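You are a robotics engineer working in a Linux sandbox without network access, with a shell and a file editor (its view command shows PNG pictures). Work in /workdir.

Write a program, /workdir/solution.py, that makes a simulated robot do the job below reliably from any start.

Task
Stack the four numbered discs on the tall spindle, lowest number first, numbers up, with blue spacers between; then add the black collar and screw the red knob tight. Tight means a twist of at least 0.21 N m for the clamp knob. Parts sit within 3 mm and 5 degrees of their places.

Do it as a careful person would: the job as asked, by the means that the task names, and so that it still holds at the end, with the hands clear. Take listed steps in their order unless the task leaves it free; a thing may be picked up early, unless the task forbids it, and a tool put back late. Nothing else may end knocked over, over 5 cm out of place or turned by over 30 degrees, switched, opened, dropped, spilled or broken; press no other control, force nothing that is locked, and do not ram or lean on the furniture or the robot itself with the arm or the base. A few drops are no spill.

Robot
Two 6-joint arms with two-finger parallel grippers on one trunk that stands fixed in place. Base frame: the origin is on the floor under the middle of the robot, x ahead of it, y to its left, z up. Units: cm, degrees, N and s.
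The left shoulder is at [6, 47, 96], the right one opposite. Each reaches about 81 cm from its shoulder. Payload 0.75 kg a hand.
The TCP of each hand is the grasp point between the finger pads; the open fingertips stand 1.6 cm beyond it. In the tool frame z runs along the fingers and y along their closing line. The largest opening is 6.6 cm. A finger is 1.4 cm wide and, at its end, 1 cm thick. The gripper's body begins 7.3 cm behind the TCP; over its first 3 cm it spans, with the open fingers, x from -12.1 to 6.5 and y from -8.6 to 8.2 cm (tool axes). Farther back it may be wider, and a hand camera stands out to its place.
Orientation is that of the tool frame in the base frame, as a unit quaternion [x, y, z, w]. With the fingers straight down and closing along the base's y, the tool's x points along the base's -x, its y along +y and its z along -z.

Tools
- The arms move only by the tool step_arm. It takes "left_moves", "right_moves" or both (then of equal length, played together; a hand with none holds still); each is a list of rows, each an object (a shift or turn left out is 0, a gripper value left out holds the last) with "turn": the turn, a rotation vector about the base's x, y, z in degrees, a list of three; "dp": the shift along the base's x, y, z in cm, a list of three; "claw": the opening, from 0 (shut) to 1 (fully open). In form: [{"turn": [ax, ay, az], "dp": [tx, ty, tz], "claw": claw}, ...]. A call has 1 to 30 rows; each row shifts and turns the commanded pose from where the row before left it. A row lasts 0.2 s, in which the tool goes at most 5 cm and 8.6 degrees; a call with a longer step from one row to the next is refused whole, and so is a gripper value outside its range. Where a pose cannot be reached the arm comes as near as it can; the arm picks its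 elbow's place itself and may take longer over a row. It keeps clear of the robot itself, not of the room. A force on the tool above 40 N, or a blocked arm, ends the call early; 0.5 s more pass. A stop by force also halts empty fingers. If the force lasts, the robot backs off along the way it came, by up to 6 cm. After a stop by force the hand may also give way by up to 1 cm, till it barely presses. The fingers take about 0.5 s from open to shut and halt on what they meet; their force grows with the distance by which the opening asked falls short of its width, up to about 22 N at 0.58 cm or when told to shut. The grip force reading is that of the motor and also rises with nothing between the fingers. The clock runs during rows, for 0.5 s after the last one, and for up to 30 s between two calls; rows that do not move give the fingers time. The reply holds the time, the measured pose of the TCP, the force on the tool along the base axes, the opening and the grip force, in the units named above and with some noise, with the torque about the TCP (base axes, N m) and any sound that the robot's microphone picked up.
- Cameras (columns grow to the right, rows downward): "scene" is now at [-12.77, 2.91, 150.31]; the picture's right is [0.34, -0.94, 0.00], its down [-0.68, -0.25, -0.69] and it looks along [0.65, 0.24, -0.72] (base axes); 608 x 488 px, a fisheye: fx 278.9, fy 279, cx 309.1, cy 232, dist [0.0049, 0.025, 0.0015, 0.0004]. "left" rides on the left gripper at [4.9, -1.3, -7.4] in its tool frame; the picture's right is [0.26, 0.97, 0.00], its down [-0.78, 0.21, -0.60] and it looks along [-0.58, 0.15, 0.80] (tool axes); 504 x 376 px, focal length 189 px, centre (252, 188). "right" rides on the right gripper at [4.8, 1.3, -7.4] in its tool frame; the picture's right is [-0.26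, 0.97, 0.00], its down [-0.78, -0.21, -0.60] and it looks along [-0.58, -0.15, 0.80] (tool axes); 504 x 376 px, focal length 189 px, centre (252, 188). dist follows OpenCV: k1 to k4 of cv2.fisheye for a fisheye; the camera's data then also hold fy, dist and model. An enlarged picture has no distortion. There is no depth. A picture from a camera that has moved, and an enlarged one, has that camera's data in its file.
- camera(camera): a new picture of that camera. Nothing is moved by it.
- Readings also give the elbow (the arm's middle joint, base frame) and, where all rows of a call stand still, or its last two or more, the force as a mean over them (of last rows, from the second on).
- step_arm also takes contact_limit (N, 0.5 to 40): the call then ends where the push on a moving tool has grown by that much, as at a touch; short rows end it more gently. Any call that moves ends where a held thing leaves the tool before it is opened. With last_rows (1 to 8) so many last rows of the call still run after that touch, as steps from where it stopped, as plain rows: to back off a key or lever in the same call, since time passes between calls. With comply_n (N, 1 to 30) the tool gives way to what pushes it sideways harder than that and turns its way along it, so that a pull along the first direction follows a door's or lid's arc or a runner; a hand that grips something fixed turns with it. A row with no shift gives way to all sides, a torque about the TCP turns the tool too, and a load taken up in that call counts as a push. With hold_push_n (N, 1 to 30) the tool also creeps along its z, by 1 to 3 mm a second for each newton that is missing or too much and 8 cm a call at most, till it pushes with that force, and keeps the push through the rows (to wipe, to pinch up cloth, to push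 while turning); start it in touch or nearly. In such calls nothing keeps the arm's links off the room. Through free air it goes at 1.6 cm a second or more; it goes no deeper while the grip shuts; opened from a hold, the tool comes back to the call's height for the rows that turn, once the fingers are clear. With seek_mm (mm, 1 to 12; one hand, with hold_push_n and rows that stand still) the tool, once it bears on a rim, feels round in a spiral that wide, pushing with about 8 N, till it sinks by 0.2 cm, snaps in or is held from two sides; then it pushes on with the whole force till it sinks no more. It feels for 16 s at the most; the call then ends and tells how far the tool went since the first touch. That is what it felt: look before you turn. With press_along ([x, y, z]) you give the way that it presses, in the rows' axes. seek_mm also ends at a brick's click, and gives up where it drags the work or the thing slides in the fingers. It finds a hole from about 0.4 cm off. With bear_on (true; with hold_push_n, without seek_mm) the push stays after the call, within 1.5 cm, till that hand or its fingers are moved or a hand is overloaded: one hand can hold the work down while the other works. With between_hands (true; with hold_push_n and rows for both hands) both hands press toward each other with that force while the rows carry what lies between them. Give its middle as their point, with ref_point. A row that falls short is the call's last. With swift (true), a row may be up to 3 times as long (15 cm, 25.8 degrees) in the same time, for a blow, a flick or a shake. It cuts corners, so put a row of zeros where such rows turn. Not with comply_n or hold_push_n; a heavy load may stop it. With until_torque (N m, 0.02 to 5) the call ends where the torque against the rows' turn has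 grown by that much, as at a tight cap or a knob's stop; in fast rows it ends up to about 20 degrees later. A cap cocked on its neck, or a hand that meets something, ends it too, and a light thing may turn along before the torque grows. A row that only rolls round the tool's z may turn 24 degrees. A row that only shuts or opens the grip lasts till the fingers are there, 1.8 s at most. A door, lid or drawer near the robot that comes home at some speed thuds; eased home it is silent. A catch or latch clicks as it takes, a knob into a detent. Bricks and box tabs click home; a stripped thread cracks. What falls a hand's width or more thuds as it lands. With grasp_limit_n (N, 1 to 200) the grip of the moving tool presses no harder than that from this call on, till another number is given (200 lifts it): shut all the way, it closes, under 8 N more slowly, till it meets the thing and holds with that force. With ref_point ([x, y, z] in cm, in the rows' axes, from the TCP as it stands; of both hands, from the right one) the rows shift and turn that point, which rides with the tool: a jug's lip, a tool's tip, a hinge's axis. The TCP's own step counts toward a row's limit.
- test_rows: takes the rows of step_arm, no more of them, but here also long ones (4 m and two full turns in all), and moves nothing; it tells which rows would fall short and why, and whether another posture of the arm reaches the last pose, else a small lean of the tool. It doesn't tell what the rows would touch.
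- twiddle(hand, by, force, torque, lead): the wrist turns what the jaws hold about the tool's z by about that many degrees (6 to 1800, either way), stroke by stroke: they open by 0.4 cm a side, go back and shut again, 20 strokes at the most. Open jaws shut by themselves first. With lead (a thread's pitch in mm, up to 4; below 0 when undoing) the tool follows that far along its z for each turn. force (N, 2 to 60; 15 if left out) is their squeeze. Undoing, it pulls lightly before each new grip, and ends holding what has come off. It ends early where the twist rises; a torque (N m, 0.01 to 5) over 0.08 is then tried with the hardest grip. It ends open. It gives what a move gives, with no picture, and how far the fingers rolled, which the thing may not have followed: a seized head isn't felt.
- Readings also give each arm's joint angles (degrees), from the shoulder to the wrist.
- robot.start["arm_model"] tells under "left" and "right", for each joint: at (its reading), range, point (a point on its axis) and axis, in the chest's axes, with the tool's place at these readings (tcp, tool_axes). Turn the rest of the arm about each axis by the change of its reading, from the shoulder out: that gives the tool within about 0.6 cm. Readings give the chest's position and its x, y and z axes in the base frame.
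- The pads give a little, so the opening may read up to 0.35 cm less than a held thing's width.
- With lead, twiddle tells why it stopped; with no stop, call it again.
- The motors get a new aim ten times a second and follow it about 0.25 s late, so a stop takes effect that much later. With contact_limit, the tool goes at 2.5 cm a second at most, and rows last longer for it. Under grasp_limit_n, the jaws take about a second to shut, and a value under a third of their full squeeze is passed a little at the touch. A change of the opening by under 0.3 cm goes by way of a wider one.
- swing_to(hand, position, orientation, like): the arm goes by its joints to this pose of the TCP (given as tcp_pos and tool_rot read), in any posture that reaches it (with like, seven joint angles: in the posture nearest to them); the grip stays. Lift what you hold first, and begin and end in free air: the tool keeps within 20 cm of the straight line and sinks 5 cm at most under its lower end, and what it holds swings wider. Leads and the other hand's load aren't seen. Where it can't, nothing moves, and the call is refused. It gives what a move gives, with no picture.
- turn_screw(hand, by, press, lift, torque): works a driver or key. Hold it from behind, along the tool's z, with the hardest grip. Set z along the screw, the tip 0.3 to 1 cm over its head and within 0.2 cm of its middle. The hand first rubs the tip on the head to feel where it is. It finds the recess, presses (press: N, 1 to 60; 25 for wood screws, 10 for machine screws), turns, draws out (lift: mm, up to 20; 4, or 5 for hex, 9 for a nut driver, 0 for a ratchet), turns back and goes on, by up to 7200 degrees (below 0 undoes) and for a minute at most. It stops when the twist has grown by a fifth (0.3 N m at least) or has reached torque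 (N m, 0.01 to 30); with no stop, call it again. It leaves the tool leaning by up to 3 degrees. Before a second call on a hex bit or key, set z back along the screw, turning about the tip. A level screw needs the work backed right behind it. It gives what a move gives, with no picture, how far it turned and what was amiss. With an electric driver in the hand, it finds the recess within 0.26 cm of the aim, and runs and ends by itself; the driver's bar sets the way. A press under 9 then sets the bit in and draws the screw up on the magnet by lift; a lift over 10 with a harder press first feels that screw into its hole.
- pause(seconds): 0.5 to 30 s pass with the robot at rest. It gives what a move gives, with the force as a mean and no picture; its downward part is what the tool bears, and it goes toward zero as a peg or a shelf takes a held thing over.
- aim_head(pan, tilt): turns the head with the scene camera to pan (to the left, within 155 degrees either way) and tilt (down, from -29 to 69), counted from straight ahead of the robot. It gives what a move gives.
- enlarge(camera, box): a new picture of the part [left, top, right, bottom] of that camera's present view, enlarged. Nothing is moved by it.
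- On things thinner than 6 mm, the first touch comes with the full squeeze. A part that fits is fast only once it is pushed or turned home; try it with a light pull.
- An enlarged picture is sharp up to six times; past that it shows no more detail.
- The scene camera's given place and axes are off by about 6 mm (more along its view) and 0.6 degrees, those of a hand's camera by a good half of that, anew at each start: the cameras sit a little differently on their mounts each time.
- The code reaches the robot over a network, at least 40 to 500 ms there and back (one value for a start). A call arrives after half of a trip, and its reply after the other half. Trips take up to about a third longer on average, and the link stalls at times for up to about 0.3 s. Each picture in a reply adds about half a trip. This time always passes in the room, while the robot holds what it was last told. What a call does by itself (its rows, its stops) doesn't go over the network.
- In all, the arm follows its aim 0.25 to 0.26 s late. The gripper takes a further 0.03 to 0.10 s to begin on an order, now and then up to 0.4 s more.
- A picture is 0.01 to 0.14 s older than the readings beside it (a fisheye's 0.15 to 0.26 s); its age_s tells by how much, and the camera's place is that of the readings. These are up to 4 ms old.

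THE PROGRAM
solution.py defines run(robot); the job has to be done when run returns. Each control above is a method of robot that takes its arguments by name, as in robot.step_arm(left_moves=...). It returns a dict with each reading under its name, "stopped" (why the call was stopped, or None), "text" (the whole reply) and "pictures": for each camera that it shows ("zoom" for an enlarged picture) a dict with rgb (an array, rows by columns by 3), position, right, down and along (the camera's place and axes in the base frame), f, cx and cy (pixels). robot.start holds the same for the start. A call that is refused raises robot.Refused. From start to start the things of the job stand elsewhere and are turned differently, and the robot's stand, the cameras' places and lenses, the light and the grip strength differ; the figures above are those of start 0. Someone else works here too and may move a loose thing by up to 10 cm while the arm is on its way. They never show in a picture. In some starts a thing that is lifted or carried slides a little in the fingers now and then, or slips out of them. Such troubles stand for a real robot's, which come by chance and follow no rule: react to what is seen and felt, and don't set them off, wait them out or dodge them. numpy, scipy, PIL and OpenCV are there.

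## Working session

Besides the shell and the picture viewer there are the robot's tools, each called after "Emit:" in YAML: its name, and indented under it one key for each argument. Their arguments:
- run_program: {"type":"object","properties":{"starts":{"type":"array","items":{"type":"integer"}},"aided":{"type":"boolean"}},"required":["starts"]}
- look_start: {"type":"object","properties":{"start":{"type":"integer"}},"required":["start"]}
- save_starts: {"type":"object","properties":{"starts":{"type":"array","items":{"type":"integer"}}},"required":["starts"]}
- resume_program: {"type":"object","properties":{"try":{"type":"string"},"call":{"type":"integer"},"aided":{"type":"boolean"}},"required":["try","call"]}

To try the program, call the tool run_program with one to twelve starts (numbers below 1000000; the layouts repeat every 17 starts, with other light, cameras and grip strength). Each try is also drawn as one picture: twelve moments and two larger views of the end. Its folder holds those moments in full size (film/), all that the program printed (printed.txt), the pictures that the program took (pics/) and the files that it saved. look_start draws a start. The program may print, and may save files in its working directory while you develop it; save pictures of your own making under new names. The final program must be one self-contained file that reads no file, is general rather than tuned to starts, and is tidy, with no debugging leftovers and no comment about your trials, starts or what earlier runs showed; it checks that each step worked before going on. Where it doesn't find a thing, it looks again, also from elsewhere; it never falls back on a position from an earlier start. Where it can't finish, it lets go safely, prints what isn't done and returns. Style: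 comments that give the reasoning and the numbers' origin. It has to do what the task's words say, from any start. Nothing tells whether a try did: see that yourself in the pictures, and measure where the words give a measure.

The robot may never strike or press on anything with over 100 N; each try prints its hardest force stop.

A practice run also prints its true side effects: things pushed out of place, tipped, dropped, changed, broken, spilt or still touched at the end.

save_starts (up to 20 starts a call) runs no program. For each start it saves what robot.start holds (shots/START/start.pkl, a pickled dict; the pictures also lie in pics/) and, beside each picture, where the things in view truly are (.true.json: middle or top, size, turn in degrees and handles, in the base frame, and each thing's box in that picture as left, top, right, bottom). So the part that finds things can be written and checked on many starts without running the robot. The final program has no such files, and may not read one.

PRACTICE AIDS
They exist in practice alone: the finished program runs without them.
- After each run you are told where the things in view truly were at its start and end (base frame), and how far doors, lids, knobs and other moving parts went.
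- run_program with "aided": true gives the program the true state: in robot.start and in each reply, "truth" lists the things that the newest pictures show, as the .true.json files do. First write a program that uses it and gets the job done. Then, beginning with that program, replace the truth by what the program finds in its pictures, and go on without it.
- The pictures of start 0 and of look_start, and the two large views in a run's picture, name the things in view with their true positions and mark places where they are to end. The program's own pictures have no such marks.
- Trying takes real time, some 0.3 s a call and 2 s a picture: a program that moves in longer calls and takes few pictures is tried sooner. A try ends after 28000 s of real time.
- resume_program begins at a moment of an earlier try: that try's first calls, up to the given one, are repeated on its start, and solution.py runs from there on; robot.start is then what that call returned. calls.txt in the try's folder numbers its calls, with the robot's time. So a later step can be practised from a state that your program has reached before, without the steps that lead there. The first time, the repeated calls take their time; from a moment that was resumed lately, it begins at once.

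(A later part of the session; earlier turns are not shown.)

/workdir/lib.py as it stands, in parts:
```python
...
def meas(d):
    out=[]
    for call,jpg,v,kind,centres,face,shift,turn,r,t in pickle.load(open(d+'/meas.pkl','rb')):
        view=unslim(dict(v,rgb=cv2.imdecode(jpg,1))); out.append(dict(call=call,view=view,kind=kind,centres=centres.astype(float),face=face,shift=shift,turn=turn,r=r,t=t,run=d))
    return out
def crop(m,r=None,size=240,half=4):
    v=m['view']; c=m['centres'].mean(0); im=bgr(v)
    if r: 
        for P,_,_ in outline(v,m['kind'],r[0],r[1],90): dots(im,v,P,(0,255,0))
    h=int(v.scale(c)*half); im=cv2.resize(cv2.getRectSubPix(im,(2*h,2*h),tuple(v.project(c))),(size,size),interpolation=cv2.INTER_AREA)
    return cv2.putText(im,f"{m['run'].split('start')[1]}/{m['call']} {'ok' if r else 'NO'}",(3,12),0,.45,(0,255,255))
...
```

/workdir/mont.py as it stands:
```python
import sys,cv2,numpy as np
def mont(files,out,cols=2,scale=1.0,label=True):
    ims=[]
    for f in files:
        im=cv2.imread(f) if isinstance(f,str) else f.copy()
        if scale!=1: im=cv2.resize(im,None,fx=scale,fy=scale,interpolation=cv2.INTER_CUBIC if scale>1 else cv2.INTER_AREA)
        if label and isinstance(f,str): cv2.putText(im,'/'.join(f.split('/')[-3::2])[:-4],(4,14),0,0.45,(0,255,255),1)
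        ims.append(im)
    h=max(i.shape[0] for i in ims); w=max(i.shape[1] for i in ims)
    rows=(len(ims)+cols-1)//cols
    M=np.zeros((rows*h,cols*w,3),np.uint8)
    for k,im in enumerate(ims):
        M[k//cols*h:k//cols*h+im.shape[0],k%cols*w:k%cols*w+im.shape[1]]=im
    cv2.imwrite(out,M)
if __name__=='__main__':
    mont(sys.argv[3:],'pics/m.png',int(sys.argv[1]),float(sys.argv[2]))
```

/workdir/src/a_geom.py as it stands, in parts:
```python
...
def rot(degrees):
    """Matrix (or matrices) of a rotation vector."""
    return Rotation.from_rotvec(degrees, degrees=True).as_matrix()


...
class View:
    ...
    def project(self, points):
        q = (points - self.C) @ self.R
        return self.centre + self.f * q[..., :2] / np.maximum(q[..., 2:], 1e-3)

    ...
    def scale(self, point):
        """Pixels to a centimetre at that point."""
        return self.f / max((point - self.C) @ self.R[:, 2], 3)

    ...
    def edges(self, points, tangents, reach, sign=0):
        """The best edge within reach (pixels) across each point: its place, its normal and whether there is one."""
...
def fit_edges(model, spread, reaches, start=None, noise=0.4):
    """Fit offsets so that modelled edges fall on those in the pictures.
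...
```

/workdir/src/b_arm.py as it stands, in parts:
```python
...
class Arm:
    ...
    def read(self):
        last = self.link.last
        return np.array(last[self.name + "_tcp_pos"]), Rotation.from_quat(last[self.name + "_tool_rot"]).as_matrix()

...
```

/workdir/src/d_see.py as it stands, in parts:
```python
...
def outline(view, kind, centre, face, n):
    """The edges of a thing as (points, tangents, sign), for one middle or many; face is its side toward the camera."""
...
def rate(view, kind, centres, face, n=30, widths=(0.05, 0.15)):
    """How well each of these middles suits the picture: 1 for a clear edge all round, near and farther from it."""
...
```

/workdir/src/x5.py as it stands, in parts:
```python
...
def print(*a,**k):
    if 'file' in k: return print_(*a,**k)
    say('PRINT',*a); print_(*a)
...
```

```bash
cd /workdir && cat src/g_*.py src/x0.py src/x5.py
```

```text
# ---------------------------------------------------------------- the job

ATTEMPTS = 5
# Where a part is offered to the rod: as measured, twice, then round about; and the radii it is stirred with there.
OFFERS = [np.zeros(3)] * 2 + [0.3 * heading(angle) for angle in (0, 120, 240)]
STIRS = 0.12, 0.2, 0.3, 0.4
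# The knob is turned till these torques (N m) stop the wrist: it has met the collar; it is tight (0.21 is asked, and a
# stop is good to 0.03); it has some to spare. The torque rises by 0.1 in 37 degrees, and the pads slip at about 0.35.
SNUG, TIGHT, FIRM = 0.15, 0.25, 0.3


class Job:
    def __init__(self, robot):
        self.link = Link(robot)
        self.room = Room(self.link)
        self.finder, self.planner = Finder(self.room), Planner(self.room)
        self.left, self.right = self.room.left, self.room.right
        self.tight = False

    def run(self):
        room, finder = self.room, self.finder
        for arm in (self.right, self.left):
            room.park(arm)
        finder.fixture()
        finder.survey()
        finder.calibrate(self.right, [0, 0, 2])
        finder.calibrate(self.left, [3, 19, 2])
        discs = finder.numbers()
        for disc in discs:
            self.retry(self.add_disc, disc)
            self.retry(self.add_part, "collar" if disc is discs[-1] else "spacer")
        self.retry(self.add_part, "knob")
        self.retry(self.tighten)

    def retry(self, step, *arguments):
        self.left.snags, self.right.snags = [], []
        for left in reversed(range(ATTEMPTS)):
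            try:
                return step(*arguments)
            except (Trouble, self.link.robot.Refused) as trouble:
                if not left:
                    raise
                print(f"{trouble}; trying again")
                self.let_go(but="disc")     # a small part may sit askew in the fingers; a disc cannot

    def let_go(self, but=None):
        """Set down what is still held, and draw the empty hands back."""
        for arm in (self.right, self.left):
            if arm.held and not self.holds(arm):
                self.lose(arm)
            if arm.held and arm.held.kind != but:
                self.set_down(arm)
        for arm in (self.right, self.left):
            if not arm.held:
                self.room.park(arm)

    def lose(self, arm):
        """Until a picture tells better, a thing that has slipped out is taken to be back where it came from."""
        thing, arm.held = arm.held, None
        if thing not in self.room.loose + self.room.stack + [self.room.other(arm).held]:
            thing.centre = thing.home.copy()
            self.room.loose.append(thing)

    # ------------------------------------------------------------ gripping and setting down

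    def holds(self, arm):
        """Whether the opening is that of the thing; the pads' give takes up to 0.35 cm off it."""
        thing = arm.held
        return -0.35 < arm.width() - (HEIGHT["disc"] if thing.kind == "disc" else 2 * RADIUS[thing.kind]) < 0.2

    def enter(self, arm, way):
        if way is None:
            raise Trouble(f"the {arm.name} arm cannot reach that far")
        self.room.travel(arm, way.q)
        arm.exit = [way.poses[0]]
        if arm.held and not self.holds(arm):
            raise Trouble(f"the {arm.held} has slipped out of the fingers")

    def close_on(self, arm, thing, face=Z):
        """Shut the fingers and note how the thing then lies in them; face is the side that is to end on top."""
        arm.grip(0)
        arm.held = thing
        if not self.holds(arm):
            self.release(arm, opening(thing))
            raise Trouble(f"the fingers did not get the {thing}")
        p, R = arm.pose()
        thing.place, thing.up = (thing.centre - p) @ R * [1, 0, 1], face @ R

    def release(self, arm, *widths):
        arm.grip(*widths)
        arm.held = None

    def pick(self, arm, thing, way):
        arm.grip(opening(thing))
        self.enter(arm, way)
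        (high, R), (p, _) = way.poses
        offset = p - thing.centre
        if thing.kind != "disc":
            # A look from high up, one with the fingertips just above it, and one before they shut.
            self.finder.on_table(arm, thing)
            arm.glide(thing.centre + offset + 0.4 * (high - p), R)
            self.finder.on_table(arm, thing)
        arm.glide(thing.centre + offset, R)
        arm.settle(thing.centre + offset, R)
        if thing.kind != "disc":
            self.finder.on_table(arm, thing)
        self.close_on(arm, thing, -X if thing.kind == "disc" else Z)
        self.room.loose.remove(thing)
        arm.leave()

    def put(self, arm, centre, way):
        """Stand what is held on the table or, if it is a disc, in a rack."""
        self.enter(arm, way)
        thing, R = arm.held, way.poses[0][1]
        if thing.kind == "disc":
            arm.settle(centre + 3 * Z - R @ thing.place, R)     # just above the slot
        else:
            self.finder.in_hand(arm)
        arm.settle(centre + 0.15 * Z - R @ thing.place, R)
        self.release(arm, opening(thing))
        thing.centre, thing.home = centre, centre.copy()
        self.room.loose.append(thing)
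        arm.leave()

    def set_down(self, arm):
        """Put what is held back where it came from, or else on another free place."""
        thing, planner = arm.held, self.planner
        arm.leave()
        racked = thing.kind == "disc"
        centres = [thing.home] + (planner.free_racks() if racked else planner.free_spots(thing))
        for least, centre in itertools.product((0.4, GRAZE), centres):
            way = (planner.rack_way if racked else planner.table_way)(arm, thing, centre)
            if way and way.gap > least:
                return self.put(arm, centre, way)
        raise Trouble(f"there is no place to set the {thing} down")

    # ------------------------------------------------------------ onto the rod

    def thread(self, arm, way):
        """Get the held thing's bore over the rod's tip, by sight and by a light touch."""
        thing, R = arm.held, way.poses[0][1]
        middle = self.room.foot + (ROD_TOP + HEIGHT[thing.kind] / 2) * Z       # when it bears on the tip

        def miss(goal):
            p, axes = arm.pose()
            return p + axes @ thing.place - goal

        self.enter(arm, way)
        for offer in OFFERS:
            arm.glide(middle + 1.2 * Z - R @ thing.place, R, 0.6)
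            if not self.holds(arm):
                raise Trouble(f"the {thing} has slipped out of the fingers")
            self.finder.in_hand(arm)
            R = rot(np.degrees(np.cross(R @ thing.up, Z))) @ R
            aim = middle + offer - R @ thing.place
            arm.settle(aim + 0.8 * Z, R)
            # Going down all the while, no joint turns about, and what one step misses by is made up in the next.
            for height in (0.6, 0.4, 0.2):
                arm.glide(aim + height * Z, R, free=False)
                aim -= 0.6 * miss(middle + offer + height * Z)
            # The joints are soft: where the rod is in the way the hand stays behind, at some 3 N a millimetre. The
            # bore is only 0.3 mm wider, and its countersink, 2.5 mm deep, does not centre it unless it is stirred.
            NOTE('cross',self,arm,thing,miss(middle+offer))
            height, stirs = 0.2, list(STIRS)
            while miss(middle)[2] > (0.13 - SEATED if thing.kind == "knob" else -0.5):
                if miss(middle)[2] - height < 0.3:
                    height -= 0.15
                    arm.glide(aim + height * Z, R, free=False)
                    NOTE('step',self,arm,thing,height,miss(middle))
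                elif stirs:
                    arm.stir(aim + height * Z, R, stirs.pop(0))
                    NOTE('step',self,arm,thing,'stir',miss(middle))
                elif thing.kind == "knob" and miss(middle)[2] < -0.18:
                    return R    # stirred out of the countersink it would be; the rest is the error of its place in the hand
                else:
                    break
            else:
                return R
        raise Trouble(f"the {thing} does not go onto the rod")

    def stack(self, arm):
        """Put what the arm holds on the spindle, and see that it lies there."""
        room, thing = self.room, arm.held
        way = self.planner.rod_way(arm, thing)
        NOTE('rod',self,arm,thing,way and (way.gap,way.q))
        if way is None or way.gap < GRAZE:
            raise Trouble(f"the {arm.name} hand has no room at the spindle")
        low = (way.poses[1][0] + way.poses[1][1] @ thing.place)[2]
        R = self.thread(arm, way)
        if thing.kind != "knob":
            arm.glide(np.r_[arm.pose()[0][:2], low - (R @ thing.place)[2]], R, 0.5, free=False)
        if thing.kind == "disc":
            # The lower finger sinks as they open, and so lets the disc down to its seat.
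            arm.exit = way.poses[2:]
            self.release(arm, *np.linspace(0.6, min(2 * (low - room.top()) + 0.1, OPEN), 8))
        else:
            self.release(arm, opening(thing))
        if not self.seated(thing):
            raise Trouble(f"the {thing} does not lie on the stack")

    def seated(self, thing):
        """Whether the thing lies next on the stack (the knob: on the thread above it); if so it joins the stack."""
        room = self.room
        seat = TABLE + ROD_TOP - SEATED if thing.kind == "knob" else room.top()
        height = self.finder.height_on_rod(thing.kind, seat - 0.6, seat + 0.6)
        NOTE('seated',self,None,thing,height and height-seat)
        if height is None or abs(height - seat) > 0.3:
            return False
        thing.centre, thing.axis = np.r_[room.foot[:2], seat + HEIGHT[thing.kind] / 2], 2
        room.stack.append(thing)
        room.loose = [other for other in room.loose if other is not thing]
        return True

    # ------------------------------------------------------------ the steps

    def make_room(self):
        """Move small parts away that the finished stack would put out of reach."""
        for thing in [thing for thing in self.room.loose if thing.kind != "disc"]:
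            relay = self.planner.hemmed_in(thing) and self.planner.relay(thing)
            if relay:
                self.shift(thing, *relay)

    def take(self, thing, plan):
        NOTE('plan',self,plan.arm,thing,plan.lean,plan.merit,plan.way.gap,plan.way.q)
        self.room.park(self.room.other(plan.arm))
        suppose(thing, plan.lean)
        self.pick(plan.arm, thing, plan.way)

    def shift(self, thing, spot, plan):
        NOTE('shift',self,plan.arm,thing,spot)
        self.take(thing, plan)
        self.put(plan.arm, spot, self.planner.table_way(plan.arm, thing, spot))
        self.room.park(plan.arm)

    def add_part(self, kind):
        planner = self.planner
        if self.seated(Thing(kind, self.room.foot)):    # it may have slipped from the fingers once it was on the rod
            return
        parts = sorted(self.finder.parts(kind), key=lambda thing: np.linalg.norm(thing.centre - self.room.foot))
        for thing in parts:     # the nearest first, as the growing stack hems it in
            plan = planner.direct(thing, thing.centre)
            if not plan or plan.merit < FAIR:
                # The grip that gets it out of a tight place may not do at the rod; then it is set down in between.
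                relay = planner.relay(thing, plan.merit + 0.3 if plan else -np.inf)
                if relay:
                    self.shift(thing, *relay)
                if relay or not plan:
                    plan = planner.direct(thing, thing.centre, ALL_LEANS)
            if plan:
                self.take(thing, plan)
                return self.stack(plan.arm)
        raise Trouble(f"no hand can get at the {kind}")

    def add_disc(self, disc):
        if not self.left.held and not self.right.held:
            self.finder.survey()
            if not self.finder.in_rack(disc):
                if self.seated(disc):       # it may have slipped from the fingers once it was on the rod
                    return
                raise Trouble(f"the {disc} is neither in its rack nor on the spindle")
            self.make_room()
            self.fetch(disc)
        if not self.right.held:
            self.hand_over(disc)
        self.stack(self.right)

    def fetch(self, disc):
        """Only the right hand has room to hold a disc level over the spindle; the left one is for those beyond it."""
        way = self.planner.rack_way(self.right, disc, disc.centre)
        other = None if way and way.gap > 2 else self.planner.rack_way(self.left, disc, disc.centre)
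        arm, way = (self.left, other) if other and (not way or other.gap > way.gap + 0.7) else (self.right, way)
        NOTE('plan',self,arm,disc,way and (way.gap,way.q))
        if way is None or way.gap < GRAZE:
            raise Trouble(f"no hand can get at the {disc}")
        self.pick(arm, disc, way)

    def hand_over(self, disc):
        left, right = self.left, self.right
        offer = self.planner.offer_way(disc)
        self.enter(left, offer)
        p, R = left.pose()
        disc.centre, face = p + R @ disc.place, R @ disc.up
        way = self.planner.take_way(disc.centre, face, disc)
        NOTE('take',self,right,disc,way and (way.gap,way.q))
        right.grip(DISC_OPENING)
        self.enter(right, way)
        right.settle(*way.poses[1])
        self.close_on(right, disc, face)
        left.exit, right.exit = offer.poses[1:], []
        self.release(left, DISC_OPENING)
        self.room.park(left)

    def twist(self, arm, stroke, torque):
        """Grip the knob, turn it along the stroke and let go. True if it resisted with that torque."""
        knob, (p, R, _) = self.room.stack[-1], arm.true(stroke[0])
        arm.settle(p, R, 0.15)
        self.close_on(arm, knob)
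        try:
            arm.follow(stroke, until_torque=torque)
            return False
        except Resisted:
            return True
        finally:
            self.release(arm, opening(knob))

    def tighten(self):
        room, knob = self.room, self.room.stack[-1]
        if self.tight:
            return
        # It sinks 0.45 cm on its way; the fingertips stay above the collar all the while.
        knob.centre[2] = TABLE + ROD_TOP - SEATED + HEIGHT["knob"] / 2 - 0.3
        arm, stroke, way = self.planner.stroke(knob)
        NOTE('stroke',self,arm,knob,len(stroke),stroke[0],stroke[-1])
        room.park(room.other(arm))
        arm.grip(opening(knob))
        self.enter(arm, way)
        arm.glide(*way.poses[1])
        arm.exit = way.poses[::-1]

        def stroke_to(torque, degrees):
            here = min(range(len(stroke)), key=lambda k: np.abs(stroke[k] - arm.joints()).max())
            arm.follow([arm.joints()] + stroke[here::-1])
            resisted = self.twist(arm, stroke[:degrees // 6 + 1], torque)
            NOTE('twist',self,arm,knob,torque,resisted,(arm.joints()-stroke[0])[5],self.link.last[arm.name+'_gripper_force'])
            return resisted

        # The free thread takes 6.5 turns. The last strokes are short, as pads that slip for long climb the knurls.
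        for _ in range(10 * 60 // (len(stroke) - 1)):
            if stroke_to(SNUG, 180) and stroke_to(TIGHT, 72):
                self.tight = True
                stroke_to(FIRM, 42)
                return room.park(arm)
        raise Trouble("the knob does not get tight")


def run(robot):
    job = Job(robot)
    try:
        job.run()
        print("The discs are stacked and the knob is tight.")
    except (Trouble, robot.Refused) as trouble:
        print(f"Not done: {trouble}. On the spindle: {', '.join(map(str, job.room.stack)) or 'nothing'}.")
        with contextlib.suppress(Trouble, robot.Refused):
            job.let_go()
import pickle,traceback,io,base64,zlib
np.set_printoptions(precision=2,suppress=True,linewidth=190)
OUT=open('log.txt','w'); LOG=[]; CALLS=[0]; NOW=[None]; STATE=None
_call=Link.call
def _counted(self,name,**k):
    CALLS[0]+=1; NOW[0]=self
    try: r=_call(self,name,**k)
    except self.robot.Refused as e:
        say('REFUSED',name,str(e)[:200]); raise
    if r.get('stopped'): say('STOPPED',name,r['stopped'][:90],*[(r[a+'_moment'],r[a+'_contact_force']) for a in('left','right') if a+'_moves' in k])
    return r
Link.call=_counted
def say(*a): print('%.0f/%d'%(NOW[0].last['time_s'] if NOW[0] else 0,CALLS[0]),*a,file=OUT,flush=True)
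def dumps(x,robot):
    class P(pickle.Pickler):
        def persistent_id(s,o):
            if o is robot: return 'robot'
            if isinstance(o,type) and globals().get(o.__name__) is o and o.__module__==__name__: return o.__name__
    f=io.BytesIO(); P(f,3).dump(x); return f.getvalue()
def ck(job,name,*more):
    L=job.link; keep=L.last; L.last={k:v for k,v in keep.items() if k not in('pictures','truth')}
    open(f'ck_{CALLS[0]}_{name}.pkl','wb').write(zlib.compress(dumps((job,more),L.robot))); L.last=keep
def restore(robot):
    class U(pickle.Unpickler):
        def persistent_load(s,i): return robot if i=='robot' else globals()[i]
    job,more=U(io.BytesIO(zlib.decompress(base64.b64decode(STATE)))).load(); NOW[0]=job.link; job.link.last.update(robot.start)
    return (job,*more)
def near(link,kind,c):
    T=[t for t in link.last.get('truth',[]) if kind in t['name']]
    return min(T,key=lambda t:np.linalg.norm(np.array(t['centre'])-c)) if T else None
def slim(x): return x and {k:(y.astype(np.uint8) if k=='rgb' else y) for k,y in x.__dict__.items() if k not in('tone','whole')}
def tru(job,thing,c=None):
    t=near(job.link,thing.kind,thing.centre if c is None else c)
    return None if t is None else np.array(t['centre'])
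def NOTE(tag,job,arm,thing,*v):
    say(tag,arm and arm.name,thing,*[round(float(x),3) if isinstance(x,(float,np.floating)) else x for x in v])
    if tag in('plan','stroke'): pass
print_=print
def print(*a,**k):
    if 'file' in k: return print_(*a,**k)
    say('PRINT',*a); print_(*a)
_m=measure; MEAS=[]; QUIET=[0]
def measure(view,kind,centres,face,shift,turn=np.eye(3)/100,**k):
    r=_m(view,kind,centres,face,shift,turn,**k)
    if not QUIET[0]:
        t=near(NOW[0],kind,centres.mean(0)); e=t and r and r[0]-t['centre']
        say('  measure',kind,np.array(LAST),r and r[0],'vs guess',r and r[0]-centres.mean(0),'err',e)
        MEAS.append((CALLS[0],cv2.imencode('.jpg',view.rgb.astype(np.uint8),[1,97])[1],{k:x for k,x in view.__dict__.items() if k not in('tone','whole','rgb')},kind,centres.astype(np.float32),face,shift,turn,r,t))
    return r
_st=standing
def standing(view,kind,places):
    QUIET[0]=1; r=_st(view,kind,places); QUIET[0]=0
    return r
def wrap(cls,name,after=None,before=None):
    f=getattr(cls,name)
    def g(self,*a,**k):
        if before: before(self,*a)
        r=f(self,*a,**k)
        if after: after(self,r,*a)
        return r
    setattr(cls,name,g)
JOB=[None]
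wrap(Finder,'fixture',lambda s,r:say('foot',s.room.foot,s.eyes.correction))
wrap(Finder,'survey',lambda s,r:say('survey',*[f'{t}{t.centre[:2]}' for t in s.room.loose if t.kind!='disc']))
wrap(Finder,'calibrate',lambda s,r,arm,t:say('calib',arm.name,len(arm.sightings),arm.errors,*[f'{t}{t.centre[:2]}' for t in s.room.loose if t.kind!='disc']))
wrap(Finder,'in_hand',lambda s,r,arm:say('in_hand',r,arm.held.place,arm.held.up,arm.width()))
wrap(Job,'close_on',lambda s,r,arm,t,*a:say('closed',arm.name,t,arm.width(),t.place))
wrap(Finder,'in_rack',lambda s,r,d:say('in_rack',d,r,d.centre-d.home))
_settle=Arm.settle
def settle(s,p,R,*a,**k):
    c=CALLS[0]
    try: _settle(s,p,R,*a,**k)
    finally:
        m=s.pose()[0]-p
        if np.linalg.norm(m)>.15: say('settle',s.name,CALLS[0]-c,m,'q',s.joints(),'dq',min([q-s.joints() for q in s.postures(p,R,9)] or [9],key=lambda d:np.abs(d).sum()),s.way,s.learnt.ravel())
Arm.settle=settle
def _ck(job,step,*a):
    E=job.finder.eyes; keep=E.lenses; E.lenses={k:dict(v,rgb=np.zeros_like(v['rgb'])) for k,v in keep.items()}
    ck(job,step.__name__+''.join(str(x).replace(' ','') for x in a)); E.lenses=keep
wrap(Job,'retry',None,_ck)
_run=run
def run(robot):
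    import time; t0=time.process_time()
    try: _run(robot)
    except Exception: say(traceback.format_exc()); print_(traceback.format_exc()[-700:])
    say('cpu',time.process_time()-t0); pickle.dump(MEAS,open('meas.pkl','wb'))
```

```bash
cd /workdir && cat summ.py sub.py lib.py t2.py p10.py v2.py; cat t2.out | tail -40
```

```text
import sys,re,glob,numpy as np
for d in sorted(glob.glob(f'runs/{sys.argv[1]}_*'),key=lambda s:int(s.split('start')[1])):
    L=open(d+'/log.txt').read().splitlines(); th=[]; ev=[]; tw=[]; bad=[]
    for l in L:
        w=l.replace('[',' ').replace(']',' ').split()
        if len(w)<2: continue
        if w[1]=='rod': th.append(w[3][0]+w[2][0].replace('r',''))
        if w[1]=='cross': th[-1]+='.'
        if w[1]=='step' and 'stir' in l: th[-1]+='~'
        if w[1]=='STOPPED' and 'torque' in l: tw.append(re.findall(r'\[([^\]]*)\]',l)[0].split(',')[2].strip())
        elif w[1] in('STOPPED','PRINT','REFUSED','shift','Traceback') and 'The discs are' not in l: ev.append(l[:170])
        if w[1]=='in_hand' and w[2]=='False': ev.append(l[:60])
        if w[1]=='seated' and w[-1]!='None' and abs(float(w[-1]))>.15: ev.append(l)
    n=int(d.split('start')[1]); print(n,f'L{n%17}',' '.join(th),'| Mz',*tw,'|',L[-1][:22]); 
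    for e in ev[:int(sys.argv[2]) if sys.argv[2:] else 6]: print('    ',e)
def sub(f,*pairs):
    f='/workdir/src/'+f; s=open(f).read()
    for a,b in zip(pairs[::2],pairs[1::2]):
        assert s.count(a)==1,(f,a,s.count(a)); s=s.replace(a,b)
    open(f,'w').write(s)
def cut(f,a,b,new):
    f='/workdir/src/'+f; s=open(f).read(); assert s.count(a)==1,(f,a,s.count(a)); i=s.index(a); j=s.index(b,i) if b else len(s)
    open(f,'w').write(s[:i]+new+s[j:])
import glob,pickle,json,sys,time
for f in sorted(glob.glob('/workdir/src/[a-h]_*.py')): exec(compile(open(f).read(),f,'exec'))
from mont import mont
np.set_printoptions(precision=2,suppress=True,linewidth=190)
class Fake:
    class Refused(Exception): pass
    def __init__(s,start): s.start=start
def fake(n): return Link(Fake(pickle.load(open(f'/workdir/shots/{n%17}/start.pkl','rb'))))
def truth(n):
    th={}
    for c in ['scene','left','right']:
        for t in json.load(open(f'/workdir/shots/{n%17}/pics/000_{c}.true.json'))['things']: th[(t['name'].split()[-1],tuple(t['centre']))]=1
    if n%17==0: th[('collar',(58.5,14.5,80.6))]=1
    D=np.array([c for k,c in th if k=='disc'])
    return np.array([D[:,0].min()+3.0,D[:,1].min()-13.87,80]),[(k,np.array(c)) for k,c in th]
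def setq(arm,q):
    p,R,_=arm.forward(q); L=arm.link.last
    L[arm.name+'_tcp_pos']=p; L[arm.name+'_tool_rot']=Rotation.from_matrix(R).as_quat(); L[arm.name+'_joint angles']=np.insert(q,2,0)
def dots(im,view,P,col=(0,0,255),k=1):
    for t in (view.project(np.asarray(P).reshape(-1,3))+.5)*k:
        if abs(t).max()<1e4: cv2.circle(im,(int(t[0]),int(t[1])),0,col)
def bgr(view,k=1):
    im=np.ascontiguousarray(view.rgb[:,:,::-1].astype(np.uint8))
    return cv2.resize(im,None,fx=k,fy=k,interpolation=cv2.INTER_CUBIC) if k!=1 else im
def q_from_picture(a,pic,near):
    st=a.link.robot.start; first=View(st['pictures'][a.name]); p0,R0=a.read(st); v=View(pic)
    R=v.R@first.R.T@R0; p=v.C-R@R0.T@(first.C-p0)
    return min(a.inverse(p,R),key=lambda q:np.abs(q-near).sum())
def survey_data(n):
    import re
    S,L=pickle.load(open(f'/workdir/runs/008_start{n}/log.pkl','rb'))
    Q=[np.array(re.search(r'\[(.*?)\]',l).group(1).split(),float) for l in open(f'/workdir/runs/008_start{n}/log.txt') if '[' in l]
    return S+[-.2,-.02,0],L,Q
def unslim(d):
    if d is None: return None
    v=View(dict(rgb=d['rgb'],position=d['C'],right=d['R'][:,0],down=d['R'][:,1],along=d['R'][:,2],f=d['f'],cx=d['centre'][0]+.5,cy=d['centre'][1]+.5))
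    if 'given' in d: v.given=d['given']
    return v
def meas(d):
    out=[]
    for call,jpg,v,kind,centres,face,shift,turn,r,t in pickle.load(open(d+'/meas.pkl','rb')):
        view=unslim(dict(v,rgb=cv2.imdecode(jpg,1))); out.append(dict(call=call,view=view,kind=kind,centres=centres.astype(float),face=face,shift=shift,turn=turn,r=r,t=t,run=d))
    return out
def crop(m,r=None,size=240,half=4):
    v=m['view']; c=m['centres'].mean(0); im=bgr(v)
    if r: 
        for P,_,_ in outline(v,m['kind'],r[0],r[1],90): dots(im,v,P,(0,255,0))
    h=int(v.scale(c)*half); im=cv2.resize(cv2.getRectSubPix(im,(2*h,2*h),tuple(v.project(c))),(size,size),interpolation=cv2.INTER_AREA)
    return cv2.putText(im,f"{m['run'].split('start')[1]}/{m['call']} {'ok' if r else 'NO'}",(3,12),0,.45,(0,255,255))
def pic(path):
    d=json.load(open(path[:-4]+'.json')); d['rgb']=cv2.imread(path)[:,:,::-1]; return d
def picmap(d):
    nums=[int(l.split()[0]) for l in open(d+'/calls.txt') if l.split()[-1] in('camera','enlarge')]
    return dict(zip(nums,sorted(glob.glob(d+'/pics/*.png'))[3:]))
exec(open('lib.py').read())
def NOTE(*a): pass
def pl(p): return p and f'{p.arm.name[0]}{p.lean} m{p.merit:.1f} g{p.way.gap:.1f}'
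for n in (map(int,sys.argv[1:]) if sys.argv[1:] else range(17)):
    job=Job(Fake(pickle.load(open(f'/workdir/shots/{n}/start.pkl','rb')))); room=job.room; P=job.planner; S,T=truth(n); room.foot=S; t0=time.time()
    for a in(room.left,room.right): setq(a,np.array([0.0,-50,120,0,100,0]))
    discs=[Thing('disc',S+RACKS[i],0) for i in(2,1,0,3)]
    room.loose=discs+[Thing(k,c) for k,c in T if k!='disc']; out=[]
    def shift(th,least=-np.inf):
        r=P.relay(th,least); out.append(f'SHIFT {th} {(th.centre-S)[:2].round()}->'+(f'{(r[0]-S)[:2].round()} {pl(r[1])}' if r else 'NONE'))
        if r: th.centre=r[0]
        return r
    def add(th):
        room.loose.remove(th); th.centre=np.r_[S[:2],room.top()+HEIGHT[th.kind]/2]; th.axis=2; room.stack.append(th)
    def part(kind):
        th=min([t for t in room.loose if t.kind==kind],key=lambda t:np.linalg.norm(t.centre-S)); p=P.direct(th,th.centre)
        if (not p or p.merit<FAIR): r=shift(th,p.merit+.3 if p else -np.inf); p=P.direct(th,th.centre,ALL_LEANS) if r or not p else p
        if p: suppose(th,p.lean); r=P.rod_way(p.arm,th)
        out.append(f'{kind[:2]} '+(f'{pl(p)} e{r.q[2]:.0f}' if p else 'NONE!!')); add(th)
    for d in discs:
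        for th in [t for t in room.loose if t.kind!='disc']:
            if P.hemmed_in(th): shift(th)
        w=P.rack_way(room.right,d,d.centre); o=None if w and w.gap>2 else P.rack_way(room.left,d,d.centre)
        arm,w=(room.left,o) if o and (not w or o.gap>w.gap+.7) else (room.right,w)
        p,R=w.poses[1]; d.place,d.up=(d.centre-p)@R,-X@R; s=f'D{arm.name[0]} {w.gap:.1f} e{w.q[2]:.0f}'
        if arm is room.left:
            of=P.offer_way(d); setq(arm,of.q); tk=P.take_way(HANDOVER,-X,d); p,R=tk.poses[1]; d.place,d.up=(HANDOVER-p)@R,-X@R; setq(arm,np.array([0.0,-50,120,0,100,0]))
        r=P.rod_way(room.right,d); s+=f' r{r.gap:.1f}@{np.degrees(np.arctan2(*r.poses[0][1][1::-1,2])):.0f}'; out.append(s); add(d)
        part('collar' if d is discs[-1] else 'spacer')
    part('knob'); k=room.stack[-1]; k.centre[2]=95.7; arm,st,w=P.stroke(k); out.append(f'stroke {arm.name[0]} {6*len(st)-6} lean{np.degrees(np.arccos(-w.poses[0][1][2,2])):.0f} e{min(q[2] for q in st):.0f}')
    print(n,'|'.join(out),'%.0fs'%(time.time()-t0),flush=True)
exec(open('lib.py').read())
import re
rows=collections.defaultdict(list); ims=[]
for d in sorted(glob.glob('runs/02[3-9]_*/meas.pkl')):
    d=d[:-9]; M=meas(d)
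    if not M: continue
    M=M; off=np.median([m['r'][0]-m['t']['centre'] for m in M if m['r'] and m['t']],0)
    for m in M:
        if sys.argv[1:] and m['kind'] not in sys.argv[1:]: continue
        r=measure(m['view'],m['kind'],m['centres'],m['face'],m['shift'],m['turn']); c=m['centres'].mean(0)
        where='hand' if hasattr(m['view'],'given') else 'scene'; where+='-table' if c[2]<83 else '-stack' if m['shift'][0,0]==.04 else '-held'
        there=m['t'] is not None and np.linalg.norm(m['t']['centre']+off-c)<1.2
        e=np.abs(r[0]-m['t']['centre']-off).max() if r and there else np.nan
        rows[m['kind'],where,bool(there)].append((LAST[0],LAST[1] if LAST[1:] else 0,e,r is not None))
        if there!=(r is not None) or e>.25: ims.append(crop(m,r,200))
for k in sorted(rows):
    a=np.array(rows[k],float); f=(lambda x:np.sort(x)[:3]) if k[2] else (lambda x:np.sort(x)[-3:])
    print(k,len(a),'acc',int(a[:,3].sum()),'score',f(a[:,0]),'hits',f(a[:,1]),'err',np.sort(a[:,2][np.isfinite(a[:,2])])[-3:])
if ims: mont(ims[:18],'pics/m.png',6)
print(len(ims))
exec(open('lib.py').read())
M=[m for m in meas(sys.argv[1]) if m['kind']==sys.argv[2] and m['call']>=int(sys.argv[3]) and m['view'].C[2]<140][:int(sys.argv[4])]
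mont([crop(m,m['r'],360,4.5) for m in M],'pics/m.png',4)
2 D r 5.5 x0 rod 2.2@90,123 | sp r15 3.0/1.1 | D l 5.6 x0 take 4.2 rod 2.2@90,123 | sp r0 4.0/2.1 | D r 5.6 x0 rod 2.4@91,123 | sp r0 3.4/2.1 | D r 4.4 x0 rod 2.4@94,123 | co r0 2.1/2.7 | kn r0 11.0/2.1 | stroke r 282 up0.0 8s
3 SHIFT knob [-5.1   2.87  1.  ] ('r', 30, np.float64(1.0)) | D r 5.0 x-0 rod 2.2@90,18 | sp r15 3.2/1.1 | D l 5.6 x0 take 4.2 rod 0.4@90,63 | sp r0 5.2/2.1 | D r 5.6 x0 rod 2.4@91,63 | sp r0 10.5/2.1 | D l 5.6 x0 take 4.2 rod 2.4@94,108 | co r0 5.3/2.7 | kn r0 3.5/2.1 | stroke r 282 up0.0 11s
4 SHIFT collar [6.8  2.57 0.6 ] ('r', 0, np.float64(0.8)) | D r 5.4 x-0 rod 0.9@90,123 | sp r15 2.1/1.1 | D r 3.7 x-0 rod 0.9@90,123 | sp r0 2.9/2.1 | D r 5.6 x0 rod 2.4@91,63 | sp r0 5.9/2.1 | D r 4.6 x0 rod 2.4@94,108 | co r0 4.0/2.7 | kn r0 5.7/2.1 | stroke r 282 up0.0 9s
10 D r 3.2 x0 rod 0.2@90,63 | sp r15 3.2/1.1 | D l 5.6 x0 take 4.2 rod 1.9@90,63 | sp r0 7.4/2.1 | D r 3.9 x0 rod 2.4@91,63 | sp r0 9.3/2.1 | D l 5.6 x0 take 4.2 rod 2.4@94,63 | co r15 3.1/2.7 | kn l30 0.7/2.1 | stroke r 282 up0.0 10s
11 SHIFT knob [-7.8  -0.23  1.  ] ('r', 0, np.float64(1.7)) | D r 5.6 x0 rod 2.2@90,138 | sp r15 3.0/1.1 | D r 5.6 x-0 rod 2.2@90,138 | sp r0 3.7/2.1 | D r 5.6 x0 rod 2.4@91,123 | sp r0 6.0/2.1 | D r 5.3 x0 rod 2.4@94,123 | co r0 3.5/2.7 | kn r0 3.5/2.1 | stroke r 282 up0.0 8s
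13 D r 2.9 x3 rod 0.5@90,78 | sp r15 3.0/1.1 | D l 5.6 x0 take 4.2 rod 1.2@90,93 | sp r15 3.4/2.1 | D r 2.8 x1 rod 2.3@91,93 | sp r15 3.7/2.1 | D l 5.5 x0 take 4.2 rod 2.4@94,108 | co r15 3.4/2.7 | kn r15 7.6/2.1 | stroke r 162 up-0.3 9s
```

```bash
cd /workdir && ls runs | tail -30 && grep -n "collar" runs/026_start92/log.txt | cut -c1-200 | tail -40; python3 v2.py runs/026_start92 collar 0 12
```

```text
023_start67
023_start68
023_start71
023_start72
023_start73
024_start64
024_start66
024_start68
024_start71
024_start74
024_start75
024_start76
024_start77
024_start78
024_start79
024_start80
024_start85
025_start68
026_start102
026_start64
026_start66
026_start77
026_start81
026_start83
026_start87
026_start88
026_start89
026_start91
026_start92
026_start95
89:330/208 survey spacer[ 34.4  -45.26] collar[34.67  4.18] knob[ 40.94 -19.96]
107:383/242 survey spacer[ 34.4  -45.26] collar[34.69  4.2 ] knob[ 40.94 -19.96]
124:423/274 survey collar[34.69  4.2 ] knob[ 40.94 -19.96]
140:470/304   measure collar [0.13] None vs guess None err None
141:470/304 seated None collar None
142:470/307 survey collar[34.69  4.19] knob[ 40.94 -19.96]
143:470/307 shift left collar [ 23.75 -10.5   80.6 ]
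144:470/307 plan left collar 15 0.404 1.836 [49.25 46.18 52.48 11.72 93.87 49.12]
145:500/310   measure collar [ 0.5 47.  20.  60. ] [34.66  4.14 80.63] vs guess [-0.01 -0.03  0.04] err [ 0.46 -0.96  0.03]
146:502/312   measure collar [ 0.59 47.   19.   60.  ] [34.68  4.15 80.62] vs guess [ 0.04  0.03 -0.01] err [ 0.48 -0.95  0.02]
147:504/314   measure collar [ 0.54 44.   17.   60.  ] [34.67  4.14 80.6 ] vs guess [ 0.02  0.01 -0.02] err [ 0.47 -0.96 -0.  ]
148:506/315 closed left collar 4.27 [-0.1  -0.    1.21]
149:513/319   measure collar [ 0.4 29.  16.  60. ] [22.25 -9.45 84.99] vs guess [-0.01  0.01 -0.03] err [ 0.45 -0.95 -0.01]
151:525/326 plan right collar 15 1.411 2.062 [  73.43   13.4   108.25  -16.07   54.81 -102.23]
152:532/330   measure collar [0.26] None vs guess None err None
153:532/330 PRINT the collar is no longer where it was seen; trying again
154:538/334   measure collar [0.13] None vs guess None err None
155:538/334 seated None collar None
156:538/337 survey collar[ 23.95 -10.47] knob[ 40.94 -19.96]
157:538/337 plan right collar 15 1.334 1.937 [  73.15   13.54  108.04  -16.03   54.81 -102.53]
158:549/341   measure collar [0.28] None vs guess None err None
159:549/341 PRINT the collar is no longer where it was seen; trying again
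160:555/345   measure collar [0.13] None vs guess None err None
161:555/345 seated None collar None
162:555/348 survey collar[ 23.95 -10.47] knob[ 40.94 -19.96]
163:555/348 plan right collar 15 1.332 1.936 [  73.15   13.54  108.05  -16.03   54.81 -102.53]
164:565/352   measure collar [0.27] None vs guess None err None
165:565/352 PRINT the collar is no longer where it was seen; trying again
166:570/356   measure collar [0.13] None vs guess None err None
167:570/356 seated None collar None
168:570/359 survey collar[ 23.95 -10.47] knob[ 40.94 -19.96]
169:570/359 plan right collar 15 1.331 1.935 [  73.15   13.54  108.05  -16.03   54.81 -102.53]
170:580/363   measure collar [0.27] None vs guess None err None
171:580/363 PRINT the collar is no longer where it was seen; trying again
172:585/367   measure collar [0.13] None vs guess None err None
173:585/367 seated None collar None
174:585/370 survey collar[ 23.95 -10.47] knob[ 40.94 -19.96]
175:585/370 plan right collar 15 1.334 1.937 [  73.15   13.54  108.04  -16.03   54.81 -102.53]
176:596/374   measure collar [0.28] None vs guess None err None
177:596/374 PRINT Not done: the collar is no longer where it was seen. On the spindle: disc 21, spacer, disc 22, spacer, disc 23, spacer, disc 24.
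```

View /workdir/pics/m.png

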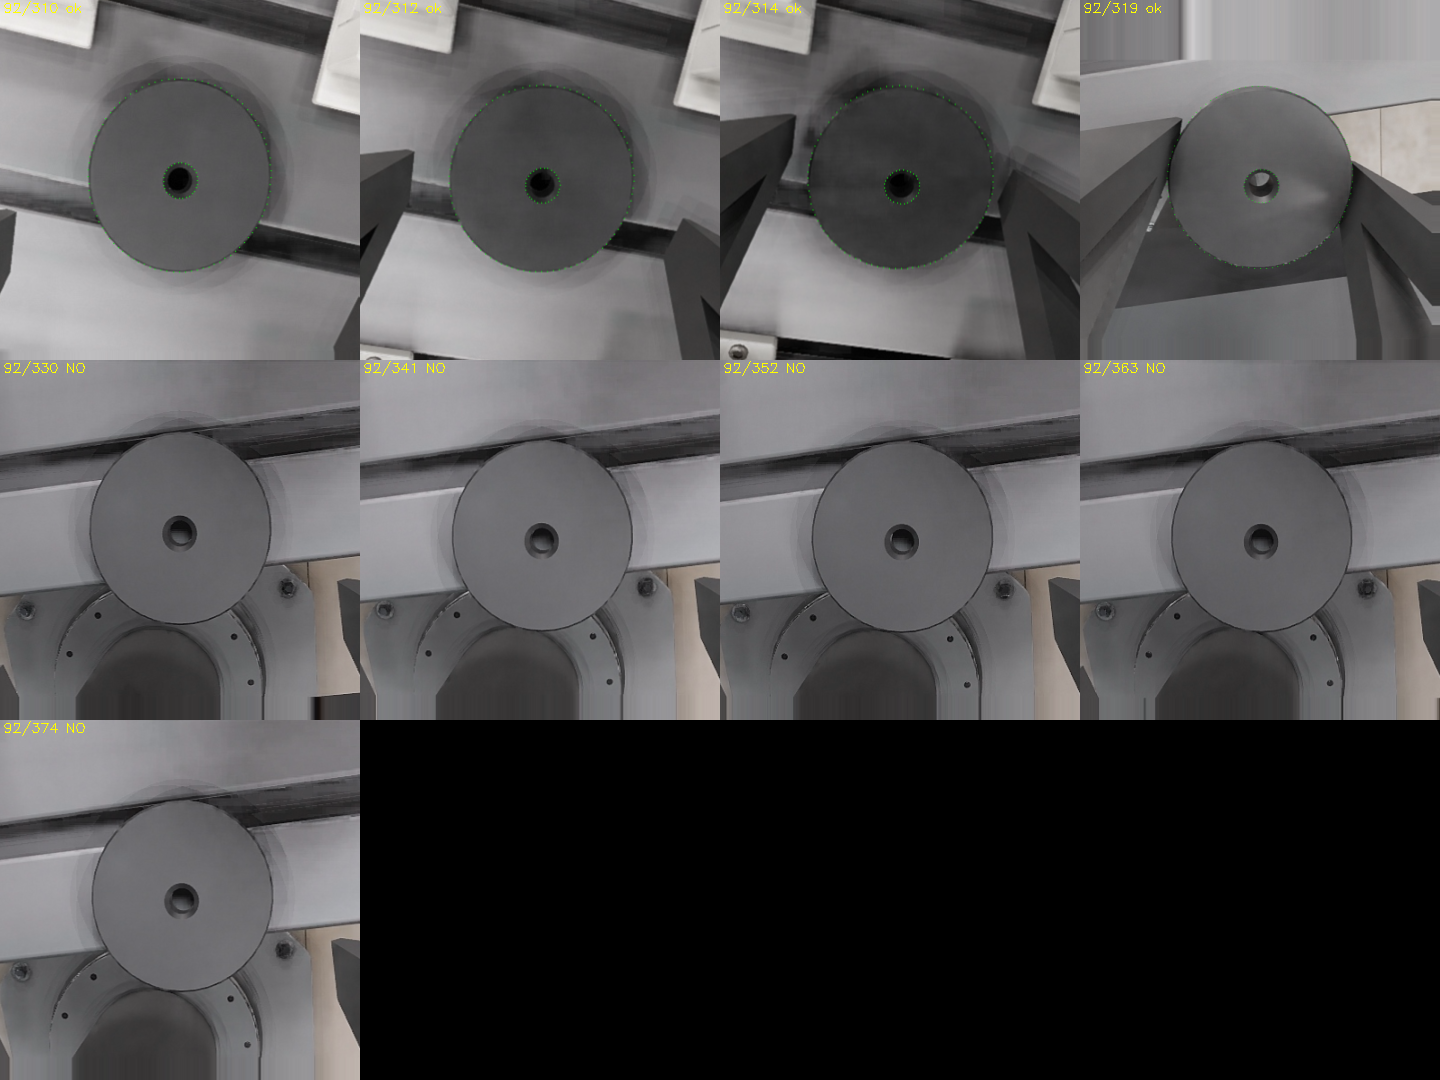

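```bash
cd /workdir && cat > p12.py <<'E'
exec(open('lib.py').read())
M=[m for m in meas('runs/026_start92') if m['kind']=='collar' and m['call'] in(330,341,352)]
ims=[]
for m in M:
    view,kind,centres,face=m['view'],m['kind'],m['centres'],m['face']
    s=rate(view,kind,centres,face); start=centres[s.argmax()]; pixels=view.scale(start)
    fit=fit_edges(lambda by: [(view, *curve) for curve in outline(view, kind, start + by[3:], rot(by[:3]) @ face, 60)],block_diag(m['turn'], m['shift']), np.maximum(pixels * np.array([0.2, 0.1, 0.06]), [3, 2.5, 2]),noise=max(0.4, pixels / 80))
    print(pixels,s.max(),start,fit.x,fit.hits,m['t']['centre'],view.rgb.shape)
    for P,T,sg in outline(view,kind,start+fit.x[3:],face,60):
        uv,n,f=view.edges(P,T,6,sg); print((((uv-view.project(P))*n).sum(1)*np.where(f,1,np.nan)).round(1))
    ims.append(crop(m,(start+fit.x[3:],face),480,3))
mont(ims,'pics/m.png',3)
E
python3 p12.py
```

```text
45.27516109601042 0.25744158 [ 24.22 -10.59  80.6 ] [-0.    0.    0.   -0.03 -0.03 -0.  ] [12  3] [23.4, -9.6, 80.6] (376, 504, 3)
[ nan  nan  nan  nan  nan  nan  nan  nan  nan  nan  nan  nan  nan  nan  nan  6.1  4.5  3.   1.9  0.2 -1.3 -2.5 -4.  -5.8 -0.1  1.3  2.1  nan  3.   0.6  nan -0.4 -0.3  3.8  1.8  0.  -1.2
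  1.6  3.9  nan  nan -3.5 -2.2  1.6  nan  nan  nan -5.8 -4.3 -2.6 -1.4 -0.   1.7  2.9  4.2  5.7  nan  nan  nan  nan]
[ 4.4  nan  nan -2.1  1.7  3.2 -2.   nan  nan  nan  nan  nan  nan  nan  nan  nan  nan -3.6  0.6 -5.5]
44.86428962002962 0.27726498 [ 24.07 -10.56  80.6 ] [ 0.    0.   -0.   -0.14  0.   -0.02] [43 19] [23.4, -9.6, 80.6] (376, 504, 3)
[-0.   0.4  0.1  0.6  0.2  0.1  0.  -0.  -0.2 -0.1 -0.1 -0.3  2.   nan  0.   0.  -0.  -0.1 -0.4 -0.1 -0.2 -0.2 -0.3 -0.2 -0.2 -0.1 -0.3  0.1  0.3  3.6  3.   nan  nan  nan  2.8  4.5  2.6
  2.4  3.1  5.4  4.5  nan  nan -0.1 -0.3 -0.4 -0.1 -0.3 -0.1 -0.3 -0.2 -0.2 -0.1 -0.3  0.   0.   1.9  0.   0.1 -0.1]
[0.1 0.1 nan 0.2 0.2 0.3 0.2 0.2 0.3 0.3 0.3 0.3 0.2 0.3 0.2 0.2 0.2 0.1 0.  0. ]
44.71139289063527 0.26710916 [ 24.21 -10.63  80.6 ] [ 0.    0.    0.   -0.05 -0.03 -0.  ] [12  4] [23.4, -9.6, 80.6] (376, 504, 3)
[ nan  nan  nan  nan  nan  nan  nan  nan  nan  nan  nan  nan  nan  5.4  4.2  3.   1.6 -0.1 -1.1 -2.6 -4.  -5.2  5.7  1.7 -2.1 -1.   0.3  nan  2.8  0.3 -0.1  nan  2.8 -3.4 -4.1 -1.4  1.
 -1.  -2.4 -4.5 -5.5 -0.5  0.7  nan  nan -5.2 -3.5 -2.5 -1.1  0.5  1.6  2.9  4.3  5.5  nan  nan  nan  nan  nan  nan]
[-5.9  nan  6.  -0.2 -1.7 -0.1 -4.2  nan  nan  nan  nan  nan  nan  nan  nan  nan -4.4 -0.2 -4.9 -1.8]
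```

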